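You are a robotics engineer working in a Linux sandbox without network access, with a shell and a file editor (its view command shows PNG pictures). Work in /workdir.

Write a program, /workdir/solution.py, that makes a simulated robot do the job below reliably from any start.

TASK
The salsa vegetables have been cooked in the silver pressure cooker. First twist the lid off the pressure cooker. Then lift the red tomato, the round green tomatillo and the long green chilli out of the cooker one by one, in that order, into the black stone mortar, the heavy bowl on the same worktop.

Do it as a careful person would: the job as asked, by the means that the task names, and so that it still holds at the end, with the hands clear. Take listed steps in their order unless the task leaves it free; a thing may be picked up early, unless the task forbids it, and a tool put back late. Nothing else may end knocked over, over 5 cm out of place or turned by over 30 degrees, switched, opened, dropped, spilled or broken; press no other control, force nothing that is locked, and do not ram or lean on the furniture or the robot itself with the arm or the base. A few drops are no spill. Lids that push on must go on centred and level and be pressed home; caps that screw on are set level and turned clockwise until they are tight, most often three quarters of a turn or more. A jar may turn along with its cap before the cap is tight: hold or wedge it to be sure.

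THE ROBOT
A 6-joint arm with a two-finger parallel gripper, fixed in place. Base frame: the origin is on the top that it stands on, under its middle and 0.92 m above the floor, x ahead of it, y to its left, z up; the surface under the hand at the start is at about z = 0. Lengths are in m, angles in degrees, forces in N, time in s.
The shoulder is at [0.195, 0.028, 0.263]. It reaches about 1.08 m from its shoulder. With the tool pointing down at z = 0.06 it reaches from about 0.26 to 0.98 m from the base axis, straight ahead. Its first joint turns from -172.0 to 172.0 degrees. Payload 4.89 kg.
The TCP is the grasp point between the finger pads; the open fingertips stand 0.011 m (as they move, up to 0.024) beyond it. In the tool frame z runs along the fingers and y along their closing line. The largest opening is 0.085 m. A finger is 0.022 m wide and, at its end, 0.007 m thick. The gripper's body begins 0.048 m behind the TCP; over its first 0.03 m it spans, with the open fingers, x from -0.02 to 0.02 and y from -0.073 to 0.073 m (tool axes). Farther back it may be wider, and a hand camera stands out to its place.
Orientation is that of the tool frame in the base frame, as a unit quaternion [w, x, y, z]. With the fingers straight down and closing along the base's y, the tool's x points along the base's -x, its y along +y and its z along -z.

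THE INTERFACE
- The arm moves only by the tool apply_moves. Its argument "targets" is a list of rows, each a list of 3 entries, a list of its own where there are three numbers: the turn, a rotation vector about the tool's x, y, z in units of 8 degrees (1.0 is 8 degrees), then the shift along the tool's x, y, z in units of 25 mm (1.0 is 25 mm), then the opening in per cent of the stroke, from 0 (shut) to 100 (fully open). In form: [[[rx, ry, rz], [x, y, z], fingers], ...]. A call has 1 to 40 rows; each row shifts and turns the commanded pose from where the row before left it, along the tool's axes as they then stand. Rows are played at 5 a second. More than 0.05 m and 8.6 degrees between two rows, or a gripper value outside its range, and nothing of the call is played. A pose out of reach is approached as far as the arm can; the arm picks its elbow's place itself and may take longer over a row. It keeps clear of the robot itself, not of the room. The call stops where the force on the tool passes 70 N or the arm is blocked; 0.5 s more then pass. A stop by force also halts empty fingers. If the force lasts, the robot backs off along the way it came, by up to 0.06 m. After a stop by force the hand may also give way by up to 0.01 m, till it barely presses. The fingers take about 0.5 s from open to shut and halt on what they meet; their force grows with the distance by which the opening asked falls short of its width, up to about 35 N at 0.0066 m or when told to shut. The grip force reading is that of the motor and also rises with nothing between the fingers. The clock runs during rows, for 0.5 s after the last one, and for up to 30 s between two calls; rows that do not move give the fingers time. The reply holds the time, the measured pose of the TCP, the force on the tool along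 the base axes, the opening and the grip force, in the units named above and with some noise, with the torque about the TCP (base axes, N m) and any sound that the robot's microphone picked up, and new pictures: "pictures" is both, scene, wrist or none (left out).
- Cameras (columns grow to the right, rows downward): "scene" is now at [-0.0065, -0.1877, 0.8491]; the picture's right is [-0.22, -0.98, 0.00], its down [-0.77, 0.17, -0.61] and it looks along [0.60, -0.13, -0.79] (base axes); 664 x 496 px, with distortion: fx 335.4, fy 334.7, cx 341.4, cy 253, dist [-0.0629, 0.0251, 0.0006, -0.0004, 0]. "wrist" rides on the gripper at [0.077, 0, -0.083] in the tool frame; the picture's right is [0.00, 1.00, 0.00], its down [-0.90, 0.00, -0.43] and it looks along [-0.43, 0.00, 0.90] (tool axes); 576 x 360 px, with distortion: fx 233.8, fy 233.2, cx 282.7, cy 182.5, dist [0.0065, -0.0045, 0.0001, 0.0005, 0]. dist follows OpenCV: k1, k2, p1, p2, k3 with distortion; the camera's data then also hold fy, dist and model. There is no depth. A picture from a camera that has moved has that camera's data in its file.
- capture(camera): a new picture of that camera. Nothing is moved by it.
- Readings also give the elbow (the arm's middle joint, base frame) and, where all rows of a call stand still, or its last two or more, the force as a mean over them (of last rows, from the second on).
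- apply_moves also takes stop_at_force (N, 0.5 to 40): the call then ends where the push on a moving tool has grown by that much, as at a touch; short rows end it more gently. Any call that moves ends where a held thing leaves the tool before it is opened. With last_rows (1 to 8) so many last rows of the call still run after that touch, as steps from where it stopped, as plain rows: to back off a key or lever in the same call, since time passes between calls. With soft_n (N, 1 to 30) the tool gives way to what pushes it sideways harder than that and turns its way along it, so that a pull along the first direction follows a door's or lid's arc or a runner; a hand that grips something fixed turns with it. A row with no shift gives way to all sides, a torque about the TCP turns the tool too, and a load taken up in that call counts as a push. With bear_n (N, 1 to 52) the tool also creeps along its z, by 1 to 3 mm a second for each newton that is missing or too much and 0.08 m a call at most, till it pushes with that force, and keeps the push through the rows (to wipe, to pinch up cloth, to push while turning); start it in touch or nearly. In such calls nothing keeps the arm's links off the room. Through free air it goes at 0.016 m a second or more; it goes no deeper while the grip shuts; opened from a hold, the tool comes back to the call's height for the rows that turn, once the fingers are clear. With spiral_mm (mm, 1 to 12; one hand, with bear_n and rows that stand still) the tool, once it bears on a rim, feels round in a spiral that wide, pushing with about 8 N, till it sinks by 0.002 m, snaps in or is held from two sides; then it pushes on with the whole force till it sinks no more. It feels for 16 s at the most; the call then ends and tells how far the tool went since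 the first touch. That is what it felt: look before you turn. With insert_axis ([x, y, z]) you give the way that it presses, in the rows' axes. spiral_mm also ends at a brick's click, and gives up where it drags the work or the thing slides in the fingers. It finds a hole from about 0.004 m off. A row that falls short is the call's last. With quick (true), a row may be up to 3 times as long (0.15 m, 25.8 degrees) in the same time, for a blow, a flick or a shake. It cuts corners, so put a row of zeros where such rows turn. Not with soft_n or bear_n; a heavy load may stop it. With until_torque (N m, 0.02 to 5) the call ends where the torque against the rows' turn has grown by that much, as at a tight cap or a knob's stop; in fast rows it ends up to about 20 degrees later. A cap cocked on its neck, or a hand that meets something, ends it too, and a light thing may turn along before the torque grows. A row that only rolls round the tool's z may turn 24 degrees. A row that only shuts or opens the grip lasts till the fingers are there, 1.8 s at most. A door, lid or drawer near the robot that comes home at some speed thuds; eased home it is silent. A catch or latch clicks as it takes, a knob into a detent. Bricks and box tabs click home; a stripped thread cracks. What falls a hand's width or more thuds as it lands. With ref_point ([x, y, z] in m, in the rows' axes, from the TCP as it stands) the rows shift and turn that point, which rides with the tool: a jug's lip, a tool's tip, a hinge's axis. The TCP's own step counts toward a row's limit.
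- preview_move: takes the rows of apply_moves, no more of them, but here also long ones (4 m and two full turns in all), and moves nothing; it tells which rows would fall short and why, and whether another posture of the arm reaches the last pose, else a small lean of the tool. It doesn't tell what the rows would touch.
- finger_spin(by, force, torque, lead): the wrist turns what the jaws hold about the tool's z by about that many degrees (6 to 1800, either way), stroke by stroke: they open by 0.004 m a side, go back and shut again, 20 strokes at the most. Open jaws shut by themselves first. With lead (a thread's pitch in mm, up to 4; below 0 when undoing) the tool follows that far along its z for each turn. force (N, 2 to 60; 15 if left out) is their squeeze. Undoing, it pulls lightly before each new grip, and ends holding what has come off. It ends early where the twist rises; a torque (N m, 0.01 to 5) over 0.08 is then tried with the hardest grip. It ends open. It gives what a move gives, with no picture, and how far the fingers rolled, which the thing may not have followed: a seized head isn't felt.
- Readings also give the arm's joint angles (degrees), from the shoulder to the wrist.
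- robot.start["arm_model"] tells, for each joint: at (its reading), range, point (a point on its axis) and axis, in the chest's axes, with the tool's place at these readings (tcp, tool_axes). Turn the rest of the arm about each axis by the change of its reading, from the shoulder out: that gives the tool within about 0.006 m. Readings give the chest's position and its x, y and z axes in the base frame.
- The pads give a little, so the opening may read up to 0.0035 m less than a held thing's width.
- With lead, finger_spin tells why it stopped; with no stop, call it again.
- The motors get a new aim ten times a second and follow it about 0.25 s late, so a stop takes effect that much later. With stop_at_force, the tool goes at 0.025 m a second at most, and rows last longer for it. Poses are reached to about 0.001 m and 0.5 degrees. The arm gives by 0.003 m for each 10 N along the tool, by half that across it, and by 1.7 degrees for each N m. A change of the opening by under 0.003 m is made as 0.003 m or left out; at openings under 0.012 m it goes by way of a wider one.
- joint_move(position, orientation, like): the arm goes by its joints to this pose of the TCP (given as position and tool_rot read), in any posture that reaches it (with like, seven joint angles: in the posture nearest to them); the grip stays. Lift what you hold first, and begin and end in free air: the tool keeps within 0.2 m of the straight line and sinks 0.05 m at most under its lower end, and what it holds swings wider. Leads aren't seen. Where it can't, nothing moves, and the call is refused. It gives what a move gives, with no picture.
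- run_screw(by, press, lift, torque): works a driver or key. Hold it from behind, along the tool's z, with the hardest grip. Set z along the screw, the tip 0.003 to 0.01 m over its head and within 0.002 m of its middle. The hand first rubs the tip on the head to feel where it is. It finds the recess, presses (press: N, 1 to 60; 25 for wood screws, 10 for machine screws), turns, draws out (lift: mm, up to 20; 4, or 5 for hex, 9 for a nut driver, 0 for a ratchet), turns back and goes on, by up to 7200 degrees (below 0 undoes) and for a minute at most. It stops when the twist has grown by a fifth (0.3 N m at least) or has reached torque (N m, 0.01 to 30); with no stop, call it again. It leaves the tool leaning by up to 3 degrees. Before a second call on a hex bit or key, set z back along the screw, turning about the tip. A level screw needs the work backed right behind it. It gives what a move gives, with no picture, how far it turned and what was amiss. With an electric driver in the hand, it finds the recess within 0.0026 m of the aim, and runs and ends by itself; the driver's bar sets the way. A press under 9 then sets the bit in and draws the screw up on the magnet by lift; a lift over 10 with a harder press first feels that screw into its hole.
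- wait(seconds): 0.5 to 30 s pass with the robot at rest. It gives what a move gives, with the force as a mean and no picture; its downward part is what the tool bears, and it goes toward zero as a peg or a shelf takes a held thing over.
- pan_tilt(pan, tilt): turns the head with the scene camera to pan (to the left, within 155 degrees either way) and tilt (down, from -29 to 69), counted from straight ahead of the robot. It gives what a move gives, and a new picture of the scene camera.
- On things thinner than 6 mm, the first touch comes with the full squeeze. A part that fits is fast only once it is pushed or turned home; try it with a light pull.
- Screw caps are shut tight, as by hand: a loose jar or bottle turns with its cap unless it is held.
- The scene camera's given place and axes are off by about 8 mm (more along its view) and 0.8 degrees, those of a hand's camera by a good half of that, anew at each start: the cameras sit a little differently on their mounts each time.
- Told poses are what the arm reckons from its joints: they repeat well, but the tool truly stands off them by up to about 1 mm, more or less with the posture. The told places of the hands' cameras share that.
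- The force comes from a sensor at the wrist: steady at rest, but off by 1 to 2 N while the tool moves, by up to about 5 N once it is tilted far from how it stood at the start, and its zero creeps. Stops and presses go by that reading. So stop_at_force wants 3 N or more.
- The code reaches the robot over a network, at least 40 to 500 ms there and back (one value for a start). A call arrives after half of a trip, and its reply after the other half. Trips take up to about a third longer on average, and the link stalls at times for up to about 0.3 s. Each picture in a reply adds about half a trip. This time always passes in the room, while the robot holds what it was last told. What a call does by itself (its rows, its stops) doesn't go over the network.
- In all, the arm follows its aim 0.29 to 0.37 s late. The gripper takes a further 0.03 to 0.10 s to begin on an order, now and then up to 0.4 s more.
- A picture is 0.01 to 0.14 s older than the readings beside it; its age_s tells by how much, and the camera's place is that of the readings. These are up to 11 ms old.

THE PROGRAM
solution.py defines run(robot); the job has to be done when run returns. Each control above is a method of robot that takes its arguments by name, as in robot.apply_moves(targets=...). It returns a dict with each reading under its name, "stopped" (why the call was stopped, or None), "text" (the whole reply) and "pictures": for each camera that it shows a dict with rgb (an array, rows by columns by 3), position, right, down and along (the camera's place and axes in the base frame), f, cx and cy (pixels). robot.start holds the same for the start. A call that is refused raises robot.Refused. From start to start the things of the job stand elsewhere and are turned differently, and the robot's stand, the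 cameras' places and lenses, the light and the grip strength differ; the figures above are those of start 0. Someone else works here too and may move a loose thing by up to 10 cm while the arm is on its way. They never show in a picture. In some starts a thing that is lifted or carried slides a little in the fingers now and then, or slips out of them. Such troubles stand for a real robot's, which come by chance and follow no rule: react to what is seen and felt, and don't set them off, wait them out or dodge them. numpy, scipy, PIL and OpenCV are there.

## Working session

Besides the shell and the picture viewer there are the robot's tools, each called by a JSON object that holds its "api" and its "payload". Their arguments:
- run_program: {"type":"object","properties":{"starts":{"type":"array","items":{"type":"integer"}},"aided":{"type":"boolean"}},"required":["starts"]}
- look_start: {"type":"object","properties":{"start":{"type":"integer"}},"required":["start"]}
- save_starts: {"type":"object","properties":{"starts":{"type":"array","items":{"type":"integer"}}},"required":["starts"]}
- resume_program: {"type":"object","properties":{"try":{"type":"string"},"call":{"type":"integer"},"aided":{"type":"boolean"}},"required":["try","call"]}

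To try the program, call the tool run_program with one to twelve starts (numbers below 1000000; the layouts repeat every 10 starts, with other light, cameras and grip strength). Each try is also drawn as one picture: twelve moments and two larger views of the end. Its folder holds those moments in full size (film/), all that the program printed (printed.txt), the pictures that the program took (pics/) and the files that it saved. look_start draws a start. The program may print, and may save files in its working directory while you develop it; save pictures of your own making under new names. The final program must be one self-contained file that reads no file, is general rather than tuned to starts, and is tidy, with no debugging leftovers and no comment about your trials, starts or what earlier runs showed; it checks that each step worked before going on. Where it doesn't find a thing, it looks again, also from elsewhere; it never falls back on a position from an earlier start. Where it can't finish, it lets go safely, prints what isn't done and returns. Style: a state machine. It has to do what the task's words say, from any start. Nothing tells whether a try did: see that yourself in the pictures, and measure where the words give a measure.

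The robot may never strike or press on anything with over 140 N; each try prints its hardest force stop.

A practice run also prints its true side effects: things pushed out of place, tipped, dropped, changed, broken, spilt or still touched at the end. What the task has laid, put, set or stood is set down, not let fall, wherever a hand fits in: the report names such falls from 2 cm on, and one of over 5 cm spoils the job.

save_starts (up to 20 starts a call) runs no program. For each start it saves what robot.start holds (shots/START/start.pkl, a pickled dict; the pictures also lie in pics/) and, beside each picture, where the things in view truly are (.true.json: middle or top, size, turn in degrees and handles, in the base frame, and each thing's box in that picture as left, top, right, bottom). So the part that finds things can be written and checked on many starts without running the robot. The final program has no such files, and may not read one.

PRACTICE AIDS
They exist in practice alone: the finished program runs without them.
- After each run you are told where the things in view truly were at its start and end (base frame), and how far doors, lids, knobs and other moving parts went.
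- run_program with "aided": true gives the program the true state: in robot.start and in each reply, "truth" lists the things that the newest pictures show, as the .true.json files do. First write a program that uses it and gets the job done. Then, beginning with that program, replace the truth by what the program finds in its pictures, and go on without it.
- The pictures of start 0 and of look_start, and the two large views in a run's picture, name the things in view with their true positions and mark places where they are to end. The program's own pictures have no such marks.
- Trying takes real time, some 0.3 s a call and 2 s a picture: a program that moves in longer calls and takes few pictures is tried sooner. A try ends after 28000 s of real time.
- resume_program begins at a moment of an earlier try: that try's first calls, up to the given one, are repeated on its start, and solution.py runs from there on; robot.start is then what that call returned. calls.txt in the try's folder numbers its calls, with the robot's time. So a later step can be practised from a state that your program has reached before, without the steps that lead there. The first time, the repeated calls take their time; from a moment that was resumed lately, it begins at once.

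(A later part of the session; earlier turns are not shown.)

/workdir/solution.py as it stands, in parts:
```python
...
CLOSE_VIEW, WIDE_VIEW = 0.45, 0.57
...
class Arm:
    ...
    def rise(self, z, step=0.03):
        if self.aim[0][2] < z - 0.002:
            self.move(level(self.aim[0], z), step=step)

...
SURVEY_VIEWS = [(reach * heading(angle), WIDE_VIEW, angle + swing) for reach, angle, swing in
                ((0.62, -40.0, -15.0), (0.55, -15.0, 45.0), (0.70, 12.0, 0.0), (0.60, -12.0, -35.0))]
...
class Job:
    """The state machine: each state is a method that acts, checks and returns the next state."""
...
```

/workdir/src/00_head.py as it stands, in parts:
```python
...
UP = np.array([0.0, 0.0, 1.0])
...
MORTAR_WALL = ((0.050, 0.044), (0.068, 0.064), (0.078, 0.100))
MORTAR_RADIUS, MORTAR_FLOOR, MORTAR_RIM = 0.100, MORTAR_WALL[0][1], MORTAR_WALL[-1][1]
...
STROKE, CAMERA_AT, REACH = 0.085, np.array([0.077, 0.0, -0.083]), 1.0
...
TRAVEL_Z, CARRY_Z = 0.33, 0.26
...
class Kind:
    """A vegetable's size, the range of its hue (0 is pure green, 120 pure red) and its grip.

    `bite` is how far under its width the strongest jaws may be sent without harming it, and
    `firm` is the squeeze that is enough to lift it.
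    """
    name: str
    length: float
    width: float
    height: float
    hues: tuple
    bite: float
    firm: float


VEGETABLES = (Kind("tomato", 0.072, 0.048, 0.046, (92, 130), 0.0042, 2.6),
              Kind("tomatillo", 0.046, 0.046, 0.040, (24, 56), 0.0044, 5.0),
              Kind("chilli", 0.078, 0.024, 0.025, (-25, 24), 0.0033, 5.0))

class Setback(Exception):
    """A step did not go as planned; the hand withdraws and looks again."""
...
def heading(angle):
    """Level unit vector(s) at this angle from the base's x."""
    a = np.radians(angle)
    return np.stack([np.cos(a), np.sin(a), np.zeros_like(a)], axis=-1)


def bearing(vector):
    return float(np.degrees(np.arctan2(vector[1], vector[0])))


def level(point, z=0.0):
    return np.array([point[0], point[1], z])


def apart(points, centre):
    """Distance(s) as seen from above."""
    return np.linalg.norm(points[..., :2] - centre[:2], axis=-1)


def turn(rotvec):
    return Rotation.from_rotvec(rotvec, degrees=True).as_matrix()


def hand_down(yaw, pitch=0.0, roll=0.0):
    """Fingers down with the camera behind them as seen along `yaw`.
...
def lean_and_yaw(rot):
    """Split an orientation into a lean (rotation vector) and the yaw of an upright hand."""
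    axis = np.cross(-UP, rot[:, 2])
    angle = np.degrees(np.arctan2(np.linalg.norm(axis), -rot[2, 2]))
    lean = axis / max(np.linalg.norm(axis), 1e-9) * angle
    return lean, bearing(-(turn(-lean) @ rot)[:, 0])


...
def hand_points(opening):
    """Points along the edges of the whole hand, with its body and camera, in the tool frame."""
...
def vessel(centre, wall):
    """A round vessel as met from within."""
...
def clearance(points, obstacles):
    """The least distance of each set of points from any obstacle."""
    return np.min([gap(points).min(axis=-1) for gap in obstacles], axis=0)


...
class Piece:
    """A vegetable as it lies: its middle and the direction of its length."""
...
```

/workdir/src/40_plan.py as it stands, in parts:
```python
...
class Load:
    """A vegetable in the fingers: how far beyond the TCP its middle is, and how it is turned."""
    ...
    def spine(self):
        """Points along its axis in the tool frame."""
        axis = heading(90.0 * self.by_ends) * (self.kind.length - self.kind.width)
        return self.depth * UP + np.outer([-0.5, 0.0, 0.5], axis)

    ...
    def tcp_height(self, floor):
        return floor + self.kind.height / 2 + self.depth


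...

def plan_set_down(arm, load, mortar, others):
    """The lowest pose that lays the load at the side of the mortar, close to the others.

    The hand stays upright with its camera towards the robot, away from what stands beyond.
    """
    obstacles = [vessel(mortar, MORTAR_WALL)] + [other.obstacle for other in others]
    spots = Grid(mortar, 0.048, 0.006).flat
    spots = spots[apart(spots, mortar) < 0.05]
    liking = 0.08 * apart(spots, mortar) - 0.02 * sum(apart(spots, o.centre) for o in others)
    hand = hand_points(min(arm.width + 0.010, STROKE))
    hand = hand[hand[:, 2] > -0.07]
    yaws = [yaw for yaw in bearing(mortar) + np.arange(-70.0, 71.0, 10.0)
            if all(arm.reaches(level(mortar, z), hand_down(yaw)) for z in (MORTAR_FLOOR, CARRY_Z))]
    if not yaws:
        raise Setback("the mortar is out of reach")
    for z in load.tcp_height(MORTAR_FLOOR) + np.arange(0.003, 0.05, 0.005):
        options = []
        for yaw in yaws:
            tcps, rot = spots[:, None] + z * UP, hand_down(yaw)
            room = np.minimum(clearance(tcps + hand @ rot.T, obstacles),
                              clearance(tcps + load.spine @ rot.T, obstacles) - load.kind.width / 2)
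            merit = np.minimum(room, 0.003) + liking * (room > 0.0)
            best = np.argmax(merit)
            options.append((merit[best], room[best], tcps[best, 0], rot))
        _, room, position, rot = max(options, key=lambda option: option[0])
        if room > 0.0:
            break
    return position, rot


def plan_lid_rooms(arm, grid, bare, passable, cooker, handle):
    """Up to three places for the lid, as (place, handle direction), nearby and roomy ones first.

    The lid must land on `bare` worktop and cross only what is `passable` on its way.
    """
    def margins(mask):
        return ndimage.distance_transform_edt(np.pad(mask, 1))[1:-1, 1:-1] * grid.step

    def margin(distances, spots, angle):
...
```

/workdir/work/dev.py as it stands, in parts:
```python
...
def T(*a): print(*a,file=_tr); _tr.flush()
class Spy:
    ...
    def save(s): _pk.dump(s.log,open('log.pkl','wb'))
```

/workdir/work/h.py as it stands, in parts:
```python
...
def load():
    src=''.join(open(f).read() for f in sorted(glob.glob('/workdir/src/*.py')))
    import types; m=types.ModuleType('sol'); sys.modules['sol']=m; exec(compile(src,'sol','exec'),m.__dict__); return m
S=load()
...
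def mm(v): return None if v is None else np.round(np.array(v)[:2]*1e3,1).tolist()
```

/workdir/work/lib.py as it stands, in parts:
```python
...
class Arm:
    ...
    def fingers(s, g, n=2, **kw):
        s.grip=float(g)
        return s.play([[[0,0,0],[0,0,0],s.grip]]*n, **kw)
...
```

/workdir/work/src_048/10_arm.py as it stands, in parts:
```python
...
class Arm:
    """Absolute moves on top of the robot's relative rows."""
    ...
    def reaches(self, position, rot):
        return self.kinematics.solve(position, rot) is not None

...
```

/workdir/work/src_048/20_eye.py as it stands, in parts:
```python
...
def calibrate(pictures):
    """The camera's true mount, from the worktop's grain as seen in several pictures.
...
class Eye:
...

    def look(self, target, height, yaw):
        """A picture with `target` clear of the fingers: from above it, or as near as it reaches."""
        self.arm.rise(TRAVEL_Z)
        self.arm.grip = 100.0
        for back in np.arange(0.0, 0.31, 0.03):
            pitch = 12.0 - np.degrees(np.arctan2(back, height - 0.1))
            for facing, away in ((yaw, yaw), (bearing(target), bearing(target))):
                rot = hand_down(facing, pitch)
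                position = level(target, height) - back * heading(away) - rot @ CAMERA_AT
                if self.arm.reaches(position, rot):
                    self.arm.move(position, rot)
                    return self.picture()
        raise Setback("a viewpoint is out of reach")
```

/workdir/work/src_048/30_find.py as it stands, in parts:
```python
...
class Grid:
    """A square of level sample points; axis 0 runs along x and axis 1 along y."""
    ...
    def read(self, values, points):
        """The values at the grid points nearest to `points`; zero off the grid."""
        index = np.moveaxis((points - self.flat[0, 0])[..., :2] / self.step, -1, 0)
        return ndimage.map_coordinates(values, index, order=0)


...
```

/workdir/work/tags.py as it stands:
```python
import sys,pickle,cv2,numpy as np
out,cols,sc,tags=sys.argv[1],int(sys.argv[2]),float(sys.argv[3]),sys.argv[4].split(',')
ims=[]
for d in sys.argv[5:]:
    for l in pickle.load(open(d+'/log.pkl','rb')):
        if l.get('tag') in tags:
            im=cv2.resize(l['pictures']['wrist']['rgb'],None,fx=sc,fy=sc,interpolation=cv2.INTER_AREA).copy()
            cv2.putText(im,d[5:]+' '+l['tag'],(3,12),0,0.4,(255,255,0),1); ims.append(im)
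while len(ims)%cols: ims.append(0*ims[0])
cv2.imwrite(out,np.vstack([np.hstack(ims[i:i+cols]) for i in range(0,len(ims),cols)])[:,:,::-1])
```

```bash
cd /workdir; for s in 20 22 23 24 25 26; do echo == $s $(grep " g 0.0 " runs/049_start$s/trace.txt | tail -3 | head -1 | awk '{print $NF}'); grep "  grip \|plan_set\|feel True" runs/049_start$s/trace.txt | tail -10 | sed 's/ \+/ /g' | cut -c1-100; done; sed -n '/chilli/,$p' runs/049_start22/trace.txt | tail -32 | cut -c1-190
```

```text
== 20 32.4
 feel True 110.5 [0.5366, -0.1779, 0.0564] [-0.2, -0.4, -4.2] 0.028 32.4
 grip None 145.1 [0.4494, -0.4085, 0.0312] [0.0, -0.1, 3.0] 0.0684 5.2
 plan_set_down ([0.012, 0.018, 0.072], 59, [])
 feel True 174.1 [0.8037, 0.1409, 0.0761] [-0.1, -0.2, -1.1] 0.0676 3.1
 grip None 206.1 [0.4839, -0.4436, 0.0331] [0.5, -0.7, 0.3] 0.0432 8.6
 plan_set_down ([-0.018, -0.03, 0.074], 59, ['tomato'])
 feel True 232.9 [0.7745, 0.0935, 0.0713] [0.2, 0.3, -0.6] 0.0428 8.3
 grip None 267.8 [0.5054, -0.4726, 0.0349] [-0.4, -0.1, 0.3] 0.0224 7.5
 plan_set_down ([-0.042, 0.0, 0.107], 79, ['tomato', 'tomatillo'])
 feel True 293.3 [0.7507, 0.1211, 0.1005] [0.0, 0.3, -0.3] 0.022 7.0
== 22 32.9
 plan_set_down ([-0.018, -0.012, 0.072], 35, [])
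 feel True 164.1 [0.8208, 0.062, 0.0707] [0.0, 0.4, 0.6] 0.0684 5.0
 grip None 194.3 [0.5198, -0.4769, 0.0324] [0.0, 0.5, 3.0] 0.0432 8.5
 plan_set_down ([0.018, 0.024, 0.073], 55, ['tomato'])
 feel True 220.5 [0.8552, 0.0963, 0.0707] [0.1, 0.6, -0.1] 0.0432 8.5
 grip None 253.6 [0.5408, -0.5072, 0.0346] [0.4, 0.9, 0.5] 0.0223 7.5
 plan_set_down ([0.036, -0.018, 0.096], 55, ['tomato', 'tomatillo'])
 feel True 272.9 [0.8726, 0.0556, 0.1492] [-0.8, 0.8, -1.1] 0.022 6.7
 plan_set_down ([0.036, -0.018, 0.096], 55, ['tomato', 'tomatillo'])
 feel True 291.5 [0.8725, 0.054, 0.0794] [-0.4, 0.1, 0.8] 0.022 6.6
== 23 31.5
 feel True 98.8 [0.4805, -0.162, 0.0578] [-0.7, 0.3, -1.4] 0.0281 31.6
 grip None 128.5 [0.4534, -0.404, 0.0311] [0.5, 0.8, 1.9] 0.0688 5.1
 plan_set_down ([-0.018, 0.006, 0.072], -21, [])
 feel True 154.3 [0.7775, 0.1271, 0.0731] [-0.1, 0.9, -0.1] 0.0684 4.3
 grip None 183.0 [0.4871, -0.4392, 0.0345] [-0.1, 1.4, 2.2] 0.0436 8.6
 plan_set_down ([0.03, -0.006, 0.076], -11, ['tomato'])
 feel True 206.6 [0.8261, 0.1147, 0.0728] [-0.2, 0.5, -0.6] 0.0432 7.8
 grip None 235.9 [0.5096, -0.4689, 0.0358] [0.2, 0.6, 3.0] 0.022 7.8
 plan_set_down ([0.0, -0.042, 0.097], -1, ['tomato', 'tomatillo'])
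 feel True 259.8 [0.7945, 0.0775, 0.0785] [-0.3, 1.2, 0.6] 0.0216 7.0
== 24 33.6
 feel True 118.2 [0.5131, -0.1293, 0.0568] [0.4, 0.1, -4.3] 0.0281 33.9
 grip None 158.2 [0.4859, -0.3712, 0.0309] [-0.1, -0.4, 2.1] 0.0667 5.1
 plan_set_down ([-0.018, 0.006, 0.072], -20, [])
 feel True 188.1 [0.8116, 0.1573, 0.0705] [-0.3, 0.2, 0.7] 0.0667 4.9
 grip None 222.5 [0.52, -0.4077, 0.0335] [-0.2, -0.3, 1.4] 0.0433 7.2
 plan_set_down ([0.03, -0.006, 0.075], -10, ['tomato'])
 feel True 249.8 [0.8591, 0.1458, 0.072] [0.3, 0.4, 0.2] 0.0433 6.7
 grip None 286.0 [0.541, -0.4368, 0.0343] [0.2, 0.0, 0.1] 0.0222 7.0
 plan_set_down ([0.006, -0.042, 0.101], 10, ['tomato', 'tomatillo'])
 feel True 313.2 [0.8347, 0.1105, 0.0793] [-0.2, 0.1, 1.4] 0.0222 7.1
== 25 33.0
 feel True 103.2 [0.4416, -0.1325, 0.0554] [-0.1, -0.5, -4.9] 0.028 32.8
 grip None 135.3 [0.4141, -0.3746, 0.0314] [-1.2, 0.5, 2.4] 0.0689 5.3
 plan_set_down ([-0.018, 0.006, 0.072], -19, [])
 feel True 162.3 [0.7402, 0.1525, 0.0711] [0.1, -0.6, 0.7] 0.0683 5.5
 grip None 192.6 [0.4499, -0.4092, 0.0329] [-0.3, -1.4, 1.4] 0.0431 6.7
 plan_set_down ([0.024, -0.018, 0.074], -39, ['tomato'])
 feel True 218.1 [0.7822, 0.1279, 0.0717] [-0.9, -0.6, 0.2] 0.0431 7.6
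 grip None 251.0 [0.4704, -0.4412, 0.035] [-1.2, -0.6, 0.5] 0.0224 8.4
 plan_set_down ([0.03, 0.024, 0.102], -39, ['tomato', 'tomatillo'])
 feel True 276.9 [0.7879, 0.1684, 0.0784] [-1.8, -1.0, 0.0] 0.0224 8.4
== 26 38.5
 feel True 101.3 [0.4456, -0.1273, 0.0568] [0.0, -0.4, -4.2] 0.0281 37.8
 grip None 133.0 [0.4204, -0.3687, 0.0299] [1.0, 0.2, 2.5] 0.0691 4.6
 plan_set_down ([-0.018, 0.006, 0.072], -18, [])
 feel True 159.9 [0.7445, 0.1646, 0.0716] [0.3, 0.0, -0.5] 0.0688 3.5
 grip None 190.8 [0.4524, -0.4038, 0.0329] [0.1, 0.3, 1.7] 0.0432 5.5
 plan_set_down ([0.03, -0.006, 0.074], -8, ['tomato'])
 feel True 215.0 [0.7924, 0.152, 0.0714] [-0.1, -0.5, 0.1] 0.0428 5.2
 grip None 247.0 [0.4725, -0.4338, 0.0347] [-1.4, -0.3, 0.5] 0.022 5.6
 plan_set_down ([0.006, -0.042, 0.102], 2, ['tomato', 'tomatillo'])
 feel True 271.5 [0.768, 0.1164, 0.0809] [-0.4, -0.1, -0.4] 0.0216 5.7
     #95 apply rows 5 g 37.6  242.9 [0.5403, -0.5071, 0.2006] [-0.2, 0.6, 0.1] 0.0382 0.0  
     #96 apply rows 31 g 37.6 {'stop_at_force': 6.0} 250.0 [0.5407, -0.5075, 0.0459] [0.1, 1.2, -0.1] 0.0382 0.0  
   feel False 250.0 [0.5407, -0.5075, 0.0459] [0.1, 1.2, -0.1] 0.0382 0.0
     #97 apply rows 6 g 37.6 {'stop_at_force': 4.0} 252.1 [0.5408, -0.5072, 0.0345] [0.1, 1.0, 0.7] 0.0382 0.1  
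   feel False 252.1 [0.5408, -0.5072, 0.0345] [0.1, 1.0, 0.7] 0.0382 0.1
     #98 apply rows 2 g 19.6  253.6 [0.5408, -0.5072, 0.0346] [0.4, 0.9, 0.5] 0.0223 7.5  
   grip None 253.6 [0.5408, -0.5072, 0.0346] [0.4, 0.9, 0.5] 0.0223 7.5
     #99 apply rows 6 g 19.6  255.7 [0.5407, -0.507, 0.0639] [-0.1, 1.0, -1.1] 0.0223 7.0  
> deliver 255.7
     #100 apply rows 10 g 19.6  258.6 [0.5406, -0.5069, 0.2586] [0.1, 0.8, -1.2] 0.0223 7.4  
     #101 apply rows 33 g 19.6  266.0 [0.8528, 0.0728, 0.2583] [-0.3, 0.5, -0.4] 0.0223 7.3  
    plan_set_down ([0.036, -0.018, 0.096], 55, ['tomato', 'tomatillo'])
     #103 apply rows 9 g 19.6  269.6 [0.8735, 0.0549, 0.2301] [-0.1, 0.0, -0.1] 0.022 7.5  
     #104 apply rows 4 g 19.6  271.3 [0.8731, 0.0559, 0.1614] [-1.6, 1.8, 3.3] 0.022 7.3  
     #105 apply rows 7 g 19.6 {'stop_at_force': 5.0} 272.9 [0.8726, 0.0556, 0.1492] [-0.8, 0.8, -1.1] 0.022 6.7 stopped in row 4: the force on the tool chang 
   feel True 272.9 [0.8726, 0.0556, 0.1492] [-0.8, 0.8, -1.1] 0.022 6.7
> withdraw 272.9
> deliver 272.9
     #106 apply rows 6 g 19.6  275.0 [0.8731, 0.0546, 0.2613] [-0.2, 0.0, -0.8] 0.022 6.9  
     #107 apply rows 9 g 19.6  277.6 [0.8535, 0.0734, 0.261] [0.5, -0.5, -0.5] 0.022 7.4  
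    plan_set_down ([0.036, -0.018, 0.096], 55, ['tomato', 'tomatillo'])
     #109 apply rows 9 g 19.6  281.3 [0.874, 0.0532, 0.2317] [-0.3, -0.1, 0.1] 0.022 6.8  
     #110 apply rows 4 g 19.6  283.1 [0.8741, 0.0557, 0.1623] [-1.9, 4.0, 6.6] 0.022 7.6  
     #111 apply rows 8 g 19.6 {'stop_at_force': 5.0} 285.6 [0.8728, 0.0537, 0.1235] [-0.8, 1.5, 0.0] 0.022 7.3  
   feel False 285.6 [0.8728, 0.0537, 0.1235] [-0.8, 1.5, 0.0] 0.022 7.3
     #112 apply rows 32 g 19.6 {'stop_at_force': 3.0} 291.5 [0.8725, 0.054, 0.0794] [-0.4, 0.1, 0.8] 0.022 6.6 stopped in row 26: the force on the tool chan 
   feel True 291.5 [0.8725, 0.054, 0.0794] [-0.4, 0.1, 0.8] 0.022 6.6
     #113 apply rows 2 g 32.0  293.0 [0.8725, 0.0545, 0.0805] [-1.4, 1.1, 2.6] 0.032 0.1  
     #114 apply rows 8 g 32.0  295.5 [0.872, 0.0543, 0.1281] [-0.4, 0.8, -1.9] 0.032 0.1  
> check_mortar 295.5
     #115 apply rows 8 g 32.0  297.9 [0.8716, 0.0536, 0.3301] [-0.1, 0.2, -0.3] 0.0324 0.0  
     #116 apply rows 8 g 85.0  300.4 [0.8502, 0.073, 0.3639] [0.5, -0.4, -0.1] 0.0853 0.1  
```

View /workdir/runs/049_start22/film.png

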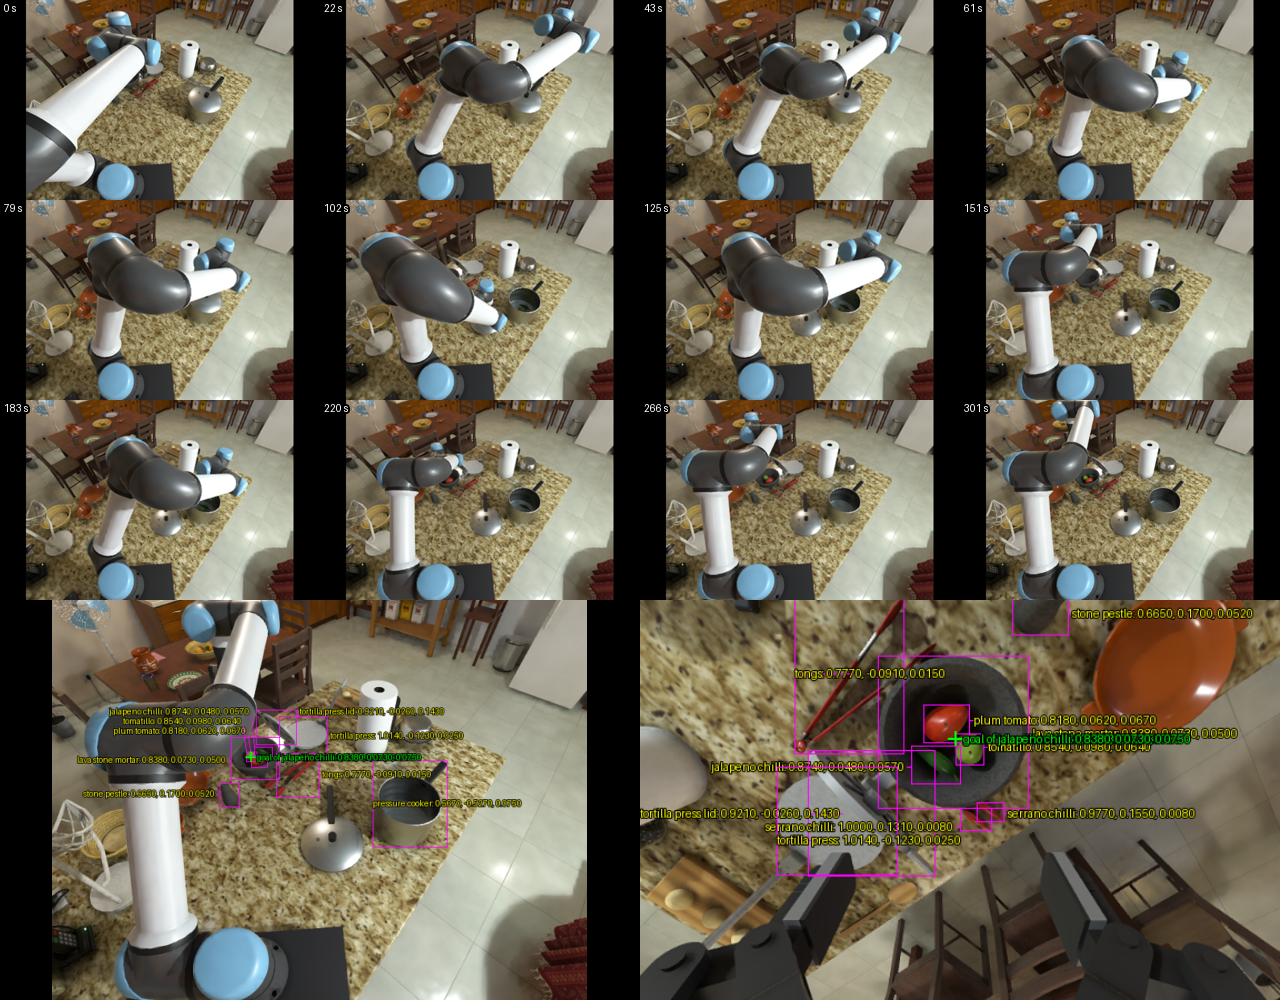

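```bash
cd /workdir; cp -r src work/src_049; python - <<'E'
def sub(f,a,b):
    s=open(f).read(); assert s.count(a)==1,(f,a,s.count(a)); open(f,'w').write(s.replace(a,b))
s=open('src/40_plan.py').read()
i=s.index('def plan_set_down'); j=s.index('def plan_lid_rooms')
s=s[:i]+'''def plan_set_down(arm, load, mortar, others, blocked):
    """The lowest pose that lays the load at the side of the mortar, close to the others.

    Tall things may stand beyond the mortar, so it is filled from its far side, and only on its
    near side may the hand jut out over the rim. Spots that were `blocked` before are left out.
    """
    away = heading(bearing(mortar))

    def beyond(points):
        return np.maximum(MORTAR_WALL[-1][0] + 0.004 - apart(points, mortar),
                          (mortar - points) @ away - 0.02)

    obstacles = [vessel(mortar, MORTAR_WALL), beyond] + [other.obstacle for other in others]
    spots = Grid(mortar, 0.048, 0.006).flat
    spots = spots[apart(spots, mortar) < 0.05]
    liking = (0.06 * apart(spots, mortar) + 0.04 * (spots - mortar) @ away
              - 0.02 * sum(apart(spots, other.centre) for other in others))
    penalty = sum(0.02 * (apart(spots, spot) < 0.015) for spot in blocked)
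    hand = hand_points(min(arm.width + 0.010, STROKE))
    yaws = [yaw for yaw in bearing(mortar) + np.arange(-80.0, 81.0, 10.0)
            if all(arm.reaches(level(mortar, z), hand_down(yaw)) for z in (MORTAR_FLOOR, CARRY_Z))]
    if not yaws:
        raise Setback("the mortar is out of reach")
    for z in load.tcp_height(MORTAR_FLOOR) + np.arange(0.003, 0.05, 0.005):
        options = []
        for yaw in yaws:
            tcps, rot = spots[:, None] + z * UP, hand_down(yaw)
            room = np.minimum(clearance(tcps + load.spine @ rot.T, obstacles) - load.kind.width / 2,
                              clearance(tcps + hand @ rot.T, obstacles)) - penalty
            merit = np.minimum(room, 0.003) + (liking + 0.01) * (room > 0.0)
            best = np.argmax(merit)
            options.append((merit[best], room[best], tcps[best, 0], rot))
        _, room, position, rot = max(options, key=lambda option: option[0])
        if room > 0.0:
            break
    return position, rot


'''+s[j:]
open('src/40_plan.py','w').write(s)
E
cat > work/t20.py <<'E'
from h import *
import pickle
st=pickle.load(open('/workdir/shots/2/start.pkl','rb'))
class R: start=st
arm=S.Arm(R); arm.reading=dict(arm.reading)
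rng=np.random.default_rng(0)
ims=[]
for trial,m in enumerate([(0.838,0.073),(0.793,0.122),(0.757,0.146),(0.828,0.152)]*2):
    m=np.array([*m,0.]); others=[]
    im=np.full((300,300,3),255,np.uint8); P=lambda p:(int(150-(p[1]-m[1])*1000),int(150-(p[0]-m[0])*1000))
    for r in (50,68,78,100): cv2.circle(im,(150,150),r,(0,0,0))
    out=[]
    for kind,w,d,c in zip(S.VEGETABLES,(0.0685,0.043,0.022),(0.002,0.0075,0.017),((0,0,255),(0,200,200),(0,140,0))):
        arm.reading['width']=w; load=S.Load(kind,d,w>0.06); t=time.time()
        p,rot=S.plan_set_down(arm,load,m,others,[])
        yaw=S.lean_and_yaw(rot)[1]
        out.append((mm(p-m),round((p[2]-load.tcp_height(0.044))*1e3),round(yaw),round(time.time()-t,1)))
        c0=S.level(p,0.044+kind.height/2)+np.r_[rng.normal(0,0.004,2)*(trial>3),0]
        pc=S.Piece(kind,c0,yaw+90*load.by_ends); others.append(pc)
        cv2.ellipse(im,P(c0),(int(kind.length*500),int(kind.width*500)),-pc.angle-90,0,360,c,2)
        for q in p+S.hand_points(w+0.01)@rot.T: cv2.circle(im,P(q),0,c)
    print(m[:2],out); ims.append(im)
cv2.imwrite('/workdir/work/g1.png',np.vstack([np.hstack(ims[:4]),np.hstack(ims[4:])]))
E
cd work; python t20.py
```

```text
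[0.838 0.073] [([12.0, 12.0], 3, 45, 0.2), ([-24.0, -24.0], 8, 55, 0.5), ([-42.0, 12.0], 33, 75, 2.0)]
[0.793 0.122] [([18.0, 6.0], 3, 19, 0.2), ([-30.0, -6.0], 3, 9, 0.2), ([-18.0, -36.0], 38, -21, 2.3)]
[0.757 0.146] [([18.0, 0.0], 3, 1, 0.2), ([-30.0, -12.0], 3, 21, 0.2), ([-30.0, 30.0], 28, 41, 1.7)]
[0.828 0.152] [([18.0, 0.0], 3, 0, 0.2), ([-30.0, -12.0], 3, 20, 0.2), ([-30.0, 30.0], 28, 40, 1.7)]
[0.838 0.073] [([12.0, 12.0], 3, 45, 0.2), ([-18.0, -24.0], 3, 55, 0.2), ([-36.0, 12.0], 33, 55, 2.1)]
[0.793 0.122] [([18.0, 6.0], 3, 19, 0.2), ([-30.0, -12.0], 3, 19, 0.2), ([-30.0, 30.0], 33, 29, 2.0)]
[0.757 0.146] [([18.0, 0.0], 3, 1, 0.2), ([-36.0, 0.0], 8, 1, 0.5), ([-24.0, -30.0], 33, -29, 2.0)]
[0.828 0.152] [([18.0, 0.0], 3, 0, 0.2), ([-30.0, 0.0], 3, 0, 0.2), ([-12.0, -36.0], 33, -20, 2.1)]
```

View /workdir/work/g1.png

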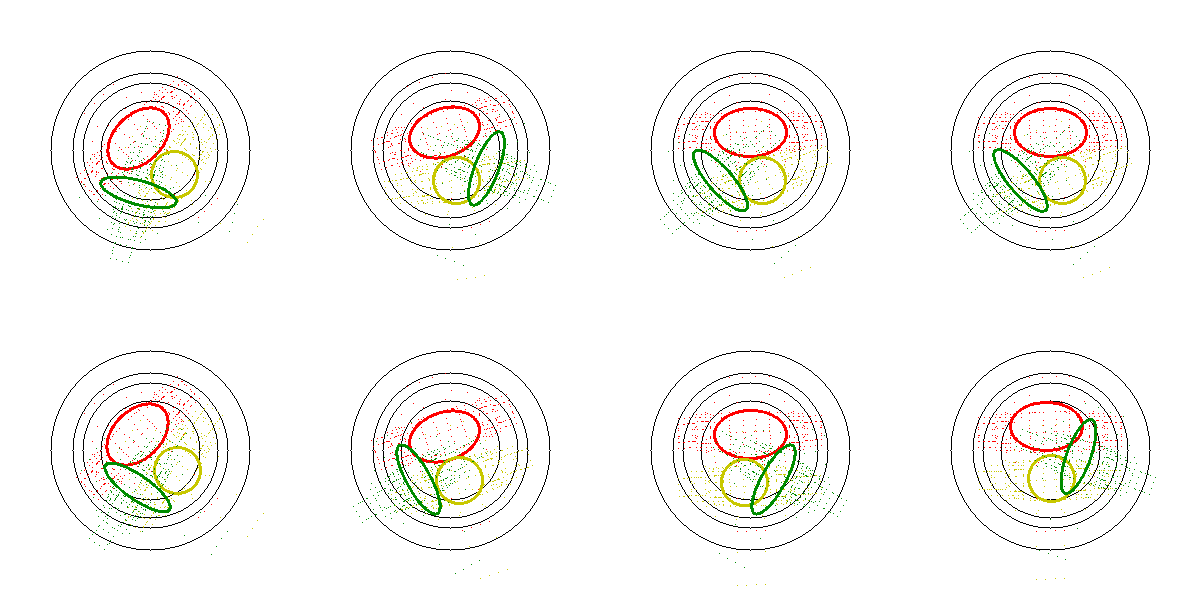

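```bash
cd /workdir/work; cat > t21.py <<'E'
from h import *
m=np.zeros(3); away=np.array([1.,0,0])
beyond=lambda p:np.maximum(0.082-S.apart(p,m),(m-p)@away-0.02)
base=[S.vessel(m,S.MORTAR_WALL),beyond]
spots=S.Grid(m,0.048,0.004).flat; spots=spots[S.apart(spots,m)<0.05]
yaws=np.arange(-80.,81,10)
loads=[(S.Load(k,d,w>0.06),w) for k,w,d in zip(S.VEGETABLES,(0.0685,0.043,0.022),(0.002,0.0075,0.017))]
def table(i,dzs):
    load,w=loads[i]; hand=S.hand_points(min(w+0.01,0.085)); out=[]
    low=hand[hand[:,2]>-0.035]
    for dz in dzs:
        z=load.tcp_height(0.044)+dz
        for yaw in yaws:
            t,rot=spots[:,None]+z*S.UP,S.hand_down(yaw)
            room=np.minimum(S.clearance(t+load.spine@rot.T,base)-load.kind.width/2,S.clearance(t+hand@rot.T,base))
            for k in np.flatnonzero(room>0): out.append((dz,yaw,spots[k],t[k]+load.spine@rot.T,t[k]+low@rot.T))
    return [np.array(x) for x in zip(*out)]
A=table(0,[0.003,0.008]); B=table(1,[0.003,0.008,0.013]); C=table(2,np.arange(0.003,0.03,0.005))
print([len(x[0]) for x in (A,B,C)])
def piece(i,T,k): 
    kind=S.VEGETABLES[i]; return S.Piece(kind,S.level(T[2][k],0.044+kind.height/2),T[1][k]+90*(i==0))
def room(i,T,obs,idx): return np.minimum(S.clearance(T[3][idx],obs)-S.VEGETABLES[i].width/2,S.clearance(T[4][idx],obs))
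res=[]
for a in range(len(A[0])):
    if A[1][a]<0 or S.apart(A[2][a],m)<0.016: continue
    o=[piece(0,A,a).obstacle]
    ci=np.flatnonzero(room(2,C,o,slice(None))>0.001)
    if not len(ci): continue
    ci=ci[C[0][ci]<0.026]
    bi=np.flatnonzero(room(1,B,o,slice(None))>0.0); seen=set()
    for b in bi:
        key=tuple(B[2][b].round(3))
        if key in seen or not len(ci): continue
        seen.add(key)
        ok=ci[room(2,C,[piece(1,B,b).obstacle],ci)>0.001]
        if len(ok):
            c=ok[np.argmin(C[0][ok])]
            res.append((round(A[0][a]+B[0][b]+C[0][c],4),-len(ok),(A[0][a],A[1][a],mm(A[2][a])),(B[0][b],B[1][b],mm(B[2][b])),(round(C[0][c],3),C[1][c],mm(C[2][c]))))
res.sort(key=lambda r:r[:2])
for r in res[:15]: print(str(r).replace('np.float64',''))
print(len(res))
E
timeout 560 python t21.py
```

```text
[1514, 3915, 9814]
((0.024), -104, ((0.003), (0.0), [24.0, 0.0]), ((0.013), (-70.0), [-20.0, 36.0]), ((0.008), (-60.0), [-32.0, -20.0]))
((0.024), -104, ((0.003), (0.0), [24.0, 0.0]), ((0.013), (70.0), [-20.0, -36.0]), ((0.008), (50.0), [-32.0, 16.0]))
((0.024), -67, ((0.003), (10.0), [24.0, 4.0]), ((0.013), (70.0), [-20.0, -36.0]), ((0.008), (50.0), [-32.0, 16.0]))
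((0.024), -49, ((0.003), (10.0), [24.0, 4.0]), ((0.008), (70.0), [-16.0, -32.0]), ((0.013), (50.0), [-32.0, 20.0]))
((0.024), -40, ((0.003), (10.0), [24.0, 4.0]), ((0.008), (70.0), [-20.0, -32.0]), ((0.013), (50.0), [-32.0, 20.0]))
((0.024), -26, ((0.003), (10.0), [24.0, 4.0]), ((0.008), (-50.0), [-28.0, 24.0]), ((0.013), (-20.0), [-20.0, -32.0]))
((0.024), -16, ((0.003), (10.0), [24.0, 4.0]), ((0.008), (-40.0), [-32.0, 20.0]), ((0.013), (-20.0), [-20.0, -32.0]))
((0.024), -5, ((0.003), (0.0), [24.0, 0.0]), ((0.003), (-40.0), [-24.0, 20.0]), ((0.018), (-30.0), [-24.0, -32.0]))
((0.024), -5, ((0.003), (0.0), [24.0, 0.0]), ((0.003), (40.0), [-24.0, -20.0]), ((0.018), (30.0), [-24.0, 32.0]))
((0.029), -104, ((0.008), (0.0), [24.0, 0.0]), ((0.013), (-70.0), [-20.0, 36.0]), ((0.008), (-60.0), [-32.0, -20.0]))
((0.029), -104, ((0.008), (0.0), [24.0, 0.0]), ((0.013), (70.0), [-20.0, -36.0]), ((0.008), (50.0), [-32.0, 16.0]))
((0.029), -67, ((0.008), (10.0), [24.0, 4.0]), ((0.013), (70.0), [-20.0, -36.0]), ((0.008), (50.0), [-32.0, 16.0]))
((0.029), -49, ((0.008), (10.0), [24.0, 4.0]), ((0.008), (70.0), [-16.0, -32.0]), ((0.013), (50.0), [-32.0, 20.0]))
((0.029), -45, ((0.003), (0.0), [20.0, 0.0]), ((0.013), (-70.0), [-20.0, 36.0]), ((0.013), (-60.0), [-36.0, -12.0]))
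((0.029), -45, ((0.003), (0.0), [20.0, 0.0]), ((0.013), (70.0), [-20.0, -36.0]), ((0.013), (60.0), [-36.0, 12.0]))
242
```

```bash
cd /workdir; python - <<'E'
def sub(f,a,b):
    s=open(f).read(); assert s.count(a)==1,(f,a,s.count(a)); open(f,'w').write(s.replace(a,b))
s=open('src/40_plan.py').read()
i=s.index('def plan_set_down'); j=s.index('def plan_lid_rooms')
s=s[:i]+'''def plan_set_down(arm, load, mortar, others, blocked):
    """The pose nearest to the load's berth in which it gets low into the mortar untouched.

    Tall things may stand beyond the mortar, so the hand may jut out over the rim only on the
    robot's side. Spots where it was `blocked` before are avoided.
    """
    away = bearing(mortar)

    def beyond(points):
        return np.maximum(MORTAR_WALL[-1][0] + 0.004 - apart(points, mortar),
                          (mortar - points) @ heading(away) - 0.02)

    obstacles = [vessel(mortar, MORTAR_WALL), beyond] + [other.obstacle for other in others]
    spots = Grid(mortar, 0.048, 0.005).flat
    spots = spots[apart(spots, mortar) < 0.048]
    berth = mortar + turn(away * UP) @ level(load.kind.berth)
    dislike = 1.5 * apart(spots, berth) + sum(0.1 * (apart(spots, b) < 0.015) for b in blocked)
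    hand = hand_points(min(arm.width + 0.010, STROKE))
    rots = [rot for rot in map(hand_down, away + np.arange(-80.0, 81.0, 10.0))
            if all(arm.reaches(level(mortar, z), rot) for z in (MORTAR_FLOOR, CARRY_Z))]
    if not rots:
        raise Setback("the mortar is out of reach")
    least, pose = np.inf, None
    for height in np.arange(0.003, 0.05, 0.005):
        for rot in rots:
            hopeful = dislike + height < least
            tcps = spots[hopeful, None] + (load.tcp_height(MORTAR_FLOOR) + height) * UP
            room = np.minimum(clearance(tcps + load.spine @ rot.T, obstacles) - load.kind.width / 2,
                              clearance(tcps + hand @ rot.T, obstacles))
            cost = dislike[hopeful] + height + np.interp(room, [-0.1, 0.0, 0.004], [2, 0.004, 0])
            if cost.min(initial=np.inf) < least:
                least, pose = cost.min(), (tcps[np.argmin(cost), 0], rot)
    return pose


'''+s[j:]
open('src/40_plan.py','w').write(s)
sub('src/00_head.py','''    `bite` is how far under its width the strongest jaws may be sent without harming it, and
    `firm` is the squeeze that is enough to lift it.
''','''    `bite` is how far under its width the strongest jaws may be sent without harming it, and
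    `firm` is the squeeze that is enough to lift it. With each at its `berth`, beyond and to the
    left of the mortar's middle, all three fit side by side.
''')
sub('src/00_head.py','''    firm: float
''','''    firm: float
    berth: tuple
''')
sub('src/00_head.py','0.0042, 2.6)','0.0042, 2.6, (0.024, 0.0))')
sub('src/00_head.py','0.0044, 5.0)','0.0044, 5.0, (-0.018, 0.034))')
sub('src/00_head.py','0.0033, 5.0))','0.0033, 5.0, (-0.032, -0.020)))')
E
cd work; python t20.py
```

```text
[0.838 0.073] [([20.0, 5.0], 3, 15, 0.1), ([-25.0, 35.0], 23, -65, 0.2), ([-30.0, -20.0], 8, -35, 0.2)]
[0.793 0.122] [([20.0, 5.0], 3, 19, 0.1), ([-30.0, 25.0], 13, -51, 0.2), ([-30.0, -25.0], 18, -41, 0.3)]
[0.757 0.146] [([20.0, 5.0], 3, 11, 0.1), ([-30.0, 25.0], 8, -49, 0.1), ([-30.0, -25.0], 13, -49, 0.3)]
[0.828 0.152] [([20.0, 5.0], 3, 10, 0.1), ([-30.0, 25.0], 8, -50, 0.1), ([-30.0, -25.0], 18, -50, 0.3)]
[0.838 0.073] [([20.0, 5.0], 3, 15, 0.1), ([-30.0, 20.0], 8, -45, 0.2), ([-25.0, -30.0], 18, -35, 0.4)]
[0.793 0.122] [([20.0, 5.0], 3, 19, 0.1), ([-25.0, 30.0], 33, -61, 0.3), ([-30.0, -25.0], 18, -21, 0.4)]
[0.757 0.146] [([20.0, 5.0], 3, 11, 0.1), ([-30.0, 25.0], 13, -49, 0.2), ([-30.0, -25.0], 18, -19, 0.4)]
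[0.828 0.152] [([20.0, 5.0], 3, 10, 0.1), ([-25.0, 25.0], 8, -50, 0.1), ([-30.0, -25.0], 13, -50, 0.2)]
```

```bash
cd /workdir; sed -i 's/dislike = 1.5 \* apart(spots, berth)/dislike = apart(spots, berth)/' src/40_plan.py; sed -i 's/(-0.018, 0.034)/(-0.022, 0.031)/' src/00_head.py; cd work; python t20.py; cd ..; for d in 044 045 046 047; do echo $d; cat runs/${d}_start9/printed.txt | tail -4 | cut -c1-400; wc -l runs/${d}_start9/calls.txt; done; cat work/exp_lid.py
```

```text
[0.838 0.073] [([20.0, 5.0], 3, 15, 0.1), ([-30.0, 20.0], 8, -45, 0.2), ([-30.0, -25.0], 23, -45, 0.7)]
[0.793 0.122] [([20.0, 0.0], 3, -1, 0.1), ([-25.0, 25.0], 8, -51, 0.1), ([-30.0, -25.0], 23, -31, 0.7)]
[0.757 0.146] [([20.0, 5.0], 3, 11, 0.1), ([-30.0, 25.0], 8, -49, 0.1), ([-30.0, -25.0], 13, -49, 0.5)]
[0.828 0.152] [([20.0, 5.0], 3, 10, 0.1), ([-30.0, 25.0], 8, -50, 0.1), ([-30.0, -25.0], 18, -50, 0.5)]
[0.838 0.073] [([20.0, 5.0], 3, 15, 0.1), ([-30.0, 20.0], 8, -45, 0.1), ([-25.0, -30.0], 18, -35, 0.6)]
[0.793 0.122] [([20.0, 0.0], 3, -1, 0.1), ([-30.0, 20.0], 8, -41, 0.2), ([-30.0, -25.0], 23, -31, 1.6)]
[0.757 0.146] [([20.0, 5.0], 3, 11, 0.1), ([-30.0, 25.0], 13, -49, 0.2), ([-30.0, -25.0], 18, -19, 0.7)]
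[0.828 0.152] [([20.0, 5.0], 3, 10, 0.1), ([-25.0, 20.0], 3, -40, 0.1), ([-25.0, -30.0], 18, -40, 0.6)]
044
[ 0.4827 -0.3759  0.2507]
{'name': 'pressure cooker', 'centre': [0.533, -0.49, 0.075], 'size': [0.21, 0.35, 0.15], 'yaw': 42.0, 'tilt': 0, 'foot_top_z': [0.0, 0.15]}
{'name': 'pressure cooker lid', 'centre': [0.547, -0.389, 0.178], 'size': [0.222, 0.361, 0.055], 'yaw': 79.0, 'tilt': 0, 'foot_top_z': [0.15, 0.205]}
61 runs/044_start9/calls.txt
045
[ 0.4824 -0.3377  0.2509]
{'name': 'pressure cooker', 'centre': [0.533, -0.491, 0.075], 'size': [0.21, 0.35, 0.15], 'yaw': 42.0, 'tilt': 0, 'foot_top_z': [0.0, 0.15]}
{'name': 'pressure cooker lid', 'centre': [0.628, -0.34, 0.087], 'size': [0.222, 0.361, 0.055], 'yaw': 108.0, 'tilt': 67, 'foot_top_z': [-0.084, 0.258]}
61 runs/045_start9/calls.txt
046
[ 0.4822 -0.2987  0.2506]
{'name': 'pressure cooker', 'centre': [0.532, -0.491, 0.075], 'size': [0.21, 0.35, 0.15], 'yaw': 42.0, 'tilt': 0, 'foot_top_z': [0.0, 0.15]}
{'name': 'pressure cooker lid', 'centre': [0.64, -0.341, 0.086], 'size': [0.222, 0.361, 0.055], 'yaw': 100.0, 'tilt': 63, 'foot_top_z': [-0.082, 0.253]}
61 runs/046_start9/calls.txt
047
[ 0.4815 -0.2602  0.2506]
{'name': 'pressure cooker', 'centre': [0.533, -0.494, 0.075], 'size': [0.21, 0.35, 0.15], 'yaw': 41.0, 'tilt': 0, 'foot_top_z': [0.0, 0.15]}
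{'name': 'pressure cooker lid', 'centre': [0.55, -0.277, 0.111], 'size': [0.222, 0.361, 0.055], 'yaw': 62.0, 'tilt': 51, 'foot_top_z': [-0.013, 0.235]}
61 runs/047_start9/calls.txt


def run(robot):
    import os
    arm=Arm(robot); arm.grip=0.
    frac=FRAC
    l=arm.line([0.481,-0.162,KNOB_TOP+0.045],hand_down(-35.),step=0.02,spin=6)
    arm.follow(l[:frac])
    arm.set_fingers(0.05); arm.rest(); arm.rest()
    print(arm.position)
    eye=Eye(robot,arm)
    eye.look(np.array([0.484,-0.40,0]),WIDE_VIEW,-20.)
    for t in robot.capture(camera='wrist')['truth']:
        if 'cooker' in t['name']: print(t)
```

```bash
cd /workdir; python - <<'E'
def sub(f,a,b):
    s=open(f).read(); assert s.count(a)==1,(f,a,s.count(a)); open(f,'w').write(s.replace(a,b))
sub('src/20_eye.py','''    def look(self, target, height, yaw):
        """A picture with `target` clear of the fingers: from above it, or as near as it reaches."""
''','''    def look(self, target, height, yaw, aslant=0.0):
        """A picture with `target` clear of the fingers.

        The camera stands `aslant` behind the target as seen along `yaw`, or as near as it reaches.
        """
''')
sub('src/20_eye.py','np.arange(0.0, 0.31, 0.03)','np.arange(aslant, 0.31, 0.03)')
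E
cat > work/exp_look.py <<'E'


def run(robot):
    r=Spy(robot); job=Job(r); r.tag='survey'
    job.arm.rise(0.43)
    pics=[job.eye.look(*v) for v in SURVEY_VIEWS]
    job.eye.mount=calibrate(pics); r.tag='fallen'
    cooker=np.array([0.484,-0.44,0]); d=90.
    for sw in (-45,0,45):
        job.eye.look(cooker+0.13*heading(d),CLOSE_VIEW,d+180+sw,0.15)
    r.save(); _pk.dump(job.eye.mount,open('mount.pkl','wb'))
E
cat src/*.py work/dev.py work/exp_look.py > solution.py
```

```text
(no output)
```

{"api": "resume_program", "payload": {"try": "044_start9", "call": 61, "aided": true}}

```text
start 9: the program ran to its end; ended at 140 s after 14 calls; force stops 0; side effects: none; picture: runs/050_start9/film.png
truly, at the start (base frame, m): pressure cooker middle [0.534, -0.491, 0.075], turned 45.0 degrees; lava stone mortar middle [0.796, 0.107, 0.05], turned -42.0 degrees; pressure cooker lid middle [0.53, -0.488, 0.178], turned 45.0 degrees
truly, at the end (base frame, m): pressure cooker middle [0.533, -0.49, 0.075], turned 42.0 degrees; lava stone mortar middle [0.796, 0.107, 0.05], turned -42.0 degrees; pressure cooker lid middle [0.547, -0.389, 0.178], turned 79.0 degrees
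truly, parts that move: tortilla press lid turns from 0 (shut) to 112 (open) degrees: 112 at the start, 112 to 112 on the way, 112 at the end
```

{"api": "resume_program", "payload": {"try": "045_start9", "call": 61, "aided": true}}

```text
start 9: the program ran to its end; ended at 140 s after 14 calls; force stops 0; side effects: none; picture: runs/051_start9/film.png
truly, at the start (base frame, m): pressure cooker middle [0.534, -0.491, 0.075], turned 45.0 degrees; lava stone mortar middle [0.796, 0.107, 0.05], turned -42.0 degrees; pressure cooker lid middle [0.53, -0.488, 0.178], turned 45.0 degrees
truly, at the end (base frame, m): pressure cooker middle [0.533, -0.491, 0.075], turned 42.0 degrees; plum tomato middle [0.453, -0.401, 0.029], turned 42.0 degrees; lava stone mortar middle [0.796, 0.107, 0.05], turned -42.0 degrees; tomatillo middle [0.486, -0.439, 0.026], turned 42.0 degrees; jalapeno chilli middle [0.514, -0.47, 0.019], turned 42.0 degrees; pressure cooker lid middle [0.628, -0.34, 0.087], turned 108.0 degrees
truly, parts that move: tortilla press lid turns from 0 (shut) to 112 (open) degrees: 112 at the start, 112 to 112 on the way, 112 at the end
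```

{"api": "resume_program", "payload": {"try": "046_start9", "call": 61, "aided": true}}

```text
start 9: the program ran to its end; ended at 141 s after 14 calls; force stops 0; side effects: none; picture: runs/052_start9/film.png
truly, at the start (base frame, m): pressure cooker middle [0.534, -0.491, 0.075], turned 45.0 degrees; lava stone mortar middle [0.796, 0.107, 0.05], turned -42.0 degrees; pressure cooker lid middle [0.53, -0.488, 0.178], turned 45.0 degrees
truly, at the end (base frame, m): pressure cooker middle [0.532, -0.491, 0.075], turned 42.0 degrees; plum tomato middle [0.453, -0.401, 0.029], turned 42.0 degrees; lava stone mortar middle [0.796, 0.107, 0.05], turned -42.0 degrees; tomatillo middle [0.486, -0.439, 0.026], turned 42.0 degrees; jalapeno chilli middle [0.514, -0.469, 0.019], turned 42.0 degrees; pressure cooker lid middle [0.64, -0.341, 0.086], turned 100.0 degrees
truly, parts that move: tortilla press lid turns from 0 (shut) to 112 (open) degrees: 112 at the start, 112 to 112 on the way, 112 at the end
```

{"api": "resume_program", "payload": {"try": "047_start9", "call": 61, "aided": true}}

```text
start 9: the program ran to its end; ended at 144 s after 16 calls; force stops 0; side effects: none; picture: runs/053_start9/film.png
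truly, at the start (base frame, m): pressure cooker middle [0.534, -0.491, 0.075], turned 45.0 degrees; lava stone mortar middle [0.796, 0.107, 0.05], turned -42.0 degrees; pressure cooker lid middle [0.53, -0.488, 0.178], turned 45.0 degrees
truly, at the end (base frame, m): pressure cooker middle [0.532, -0.492, 0.075], turned 41.0 degrees; lava stone mortar middle [0.796, 0.107, 0.05], turned -42.0 degrees; pressure cooker lid middle [0.552, -0.442, 0.179], turned 85.0 degrees
truly, parts that move: tortilla press lid turns from 0 (shut) to 112 (open) degrees: 112 at the start, 112 to 112 on the way, 112 at the end
```

```bash
cd /workdir; python work/tags.py work/g1.png 3 0.85 fallen runs/05[0-3]_start9; grep -n "lay_lid_down" -A6 runs/025_start4/printed.txt | head -30 | cut -c1-170; sed -n 38,56p runs/025_start4/calls.txt | tr '\n' ';'
```

```text
19:> lay_lid_down 91.6
20-   STOP stopped in row 8: the held thing left the tool; the commanded pose is 
21:Setback in 'lay_lid_down': the load slipped out of the fingers.
22-> withdraw 95.5
23-> inspect_cooker 98.3
24-   cooker [ 0.5205 -0.3975  0.    ] lid -3.6 pot -49.2 gap 45.6
25-> fetch 102.1
26-    plan_grasp ('tomato', [0.4914, -0.3652, 0.029], 45, [0.4914, -0.3652, 0.029], [[7.0, 7.0, -0.0], 135.0], 0.085, 0.0069)
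27-   feel True 115.8 [0.4915, -0.365, 0.1621] [0.1, -0.3, -1.1] 0.0853 0.0
38 86.1 s wait;39 88.2 s apply_moves;40 90.4 s apply_moves;41 91.6 s wait;42 93.3 s apply_moves;43 95.5 s apply_moves;44 97.0 s apply_moves;45 98.3 s apply_moves;46 100.0 s apply_moves;47 102.1 s apply_moves;48 102.3 s capture;49 104.1 s apply_moves;50 104.4 s capture;51 111.1 s apply_moves;52 113.0 s apply_moves;53 115.8 s apply_moves;54 118.3 s apply_moves;55 120.0 s apply_moves;56 127.7 s apply_moves;
```

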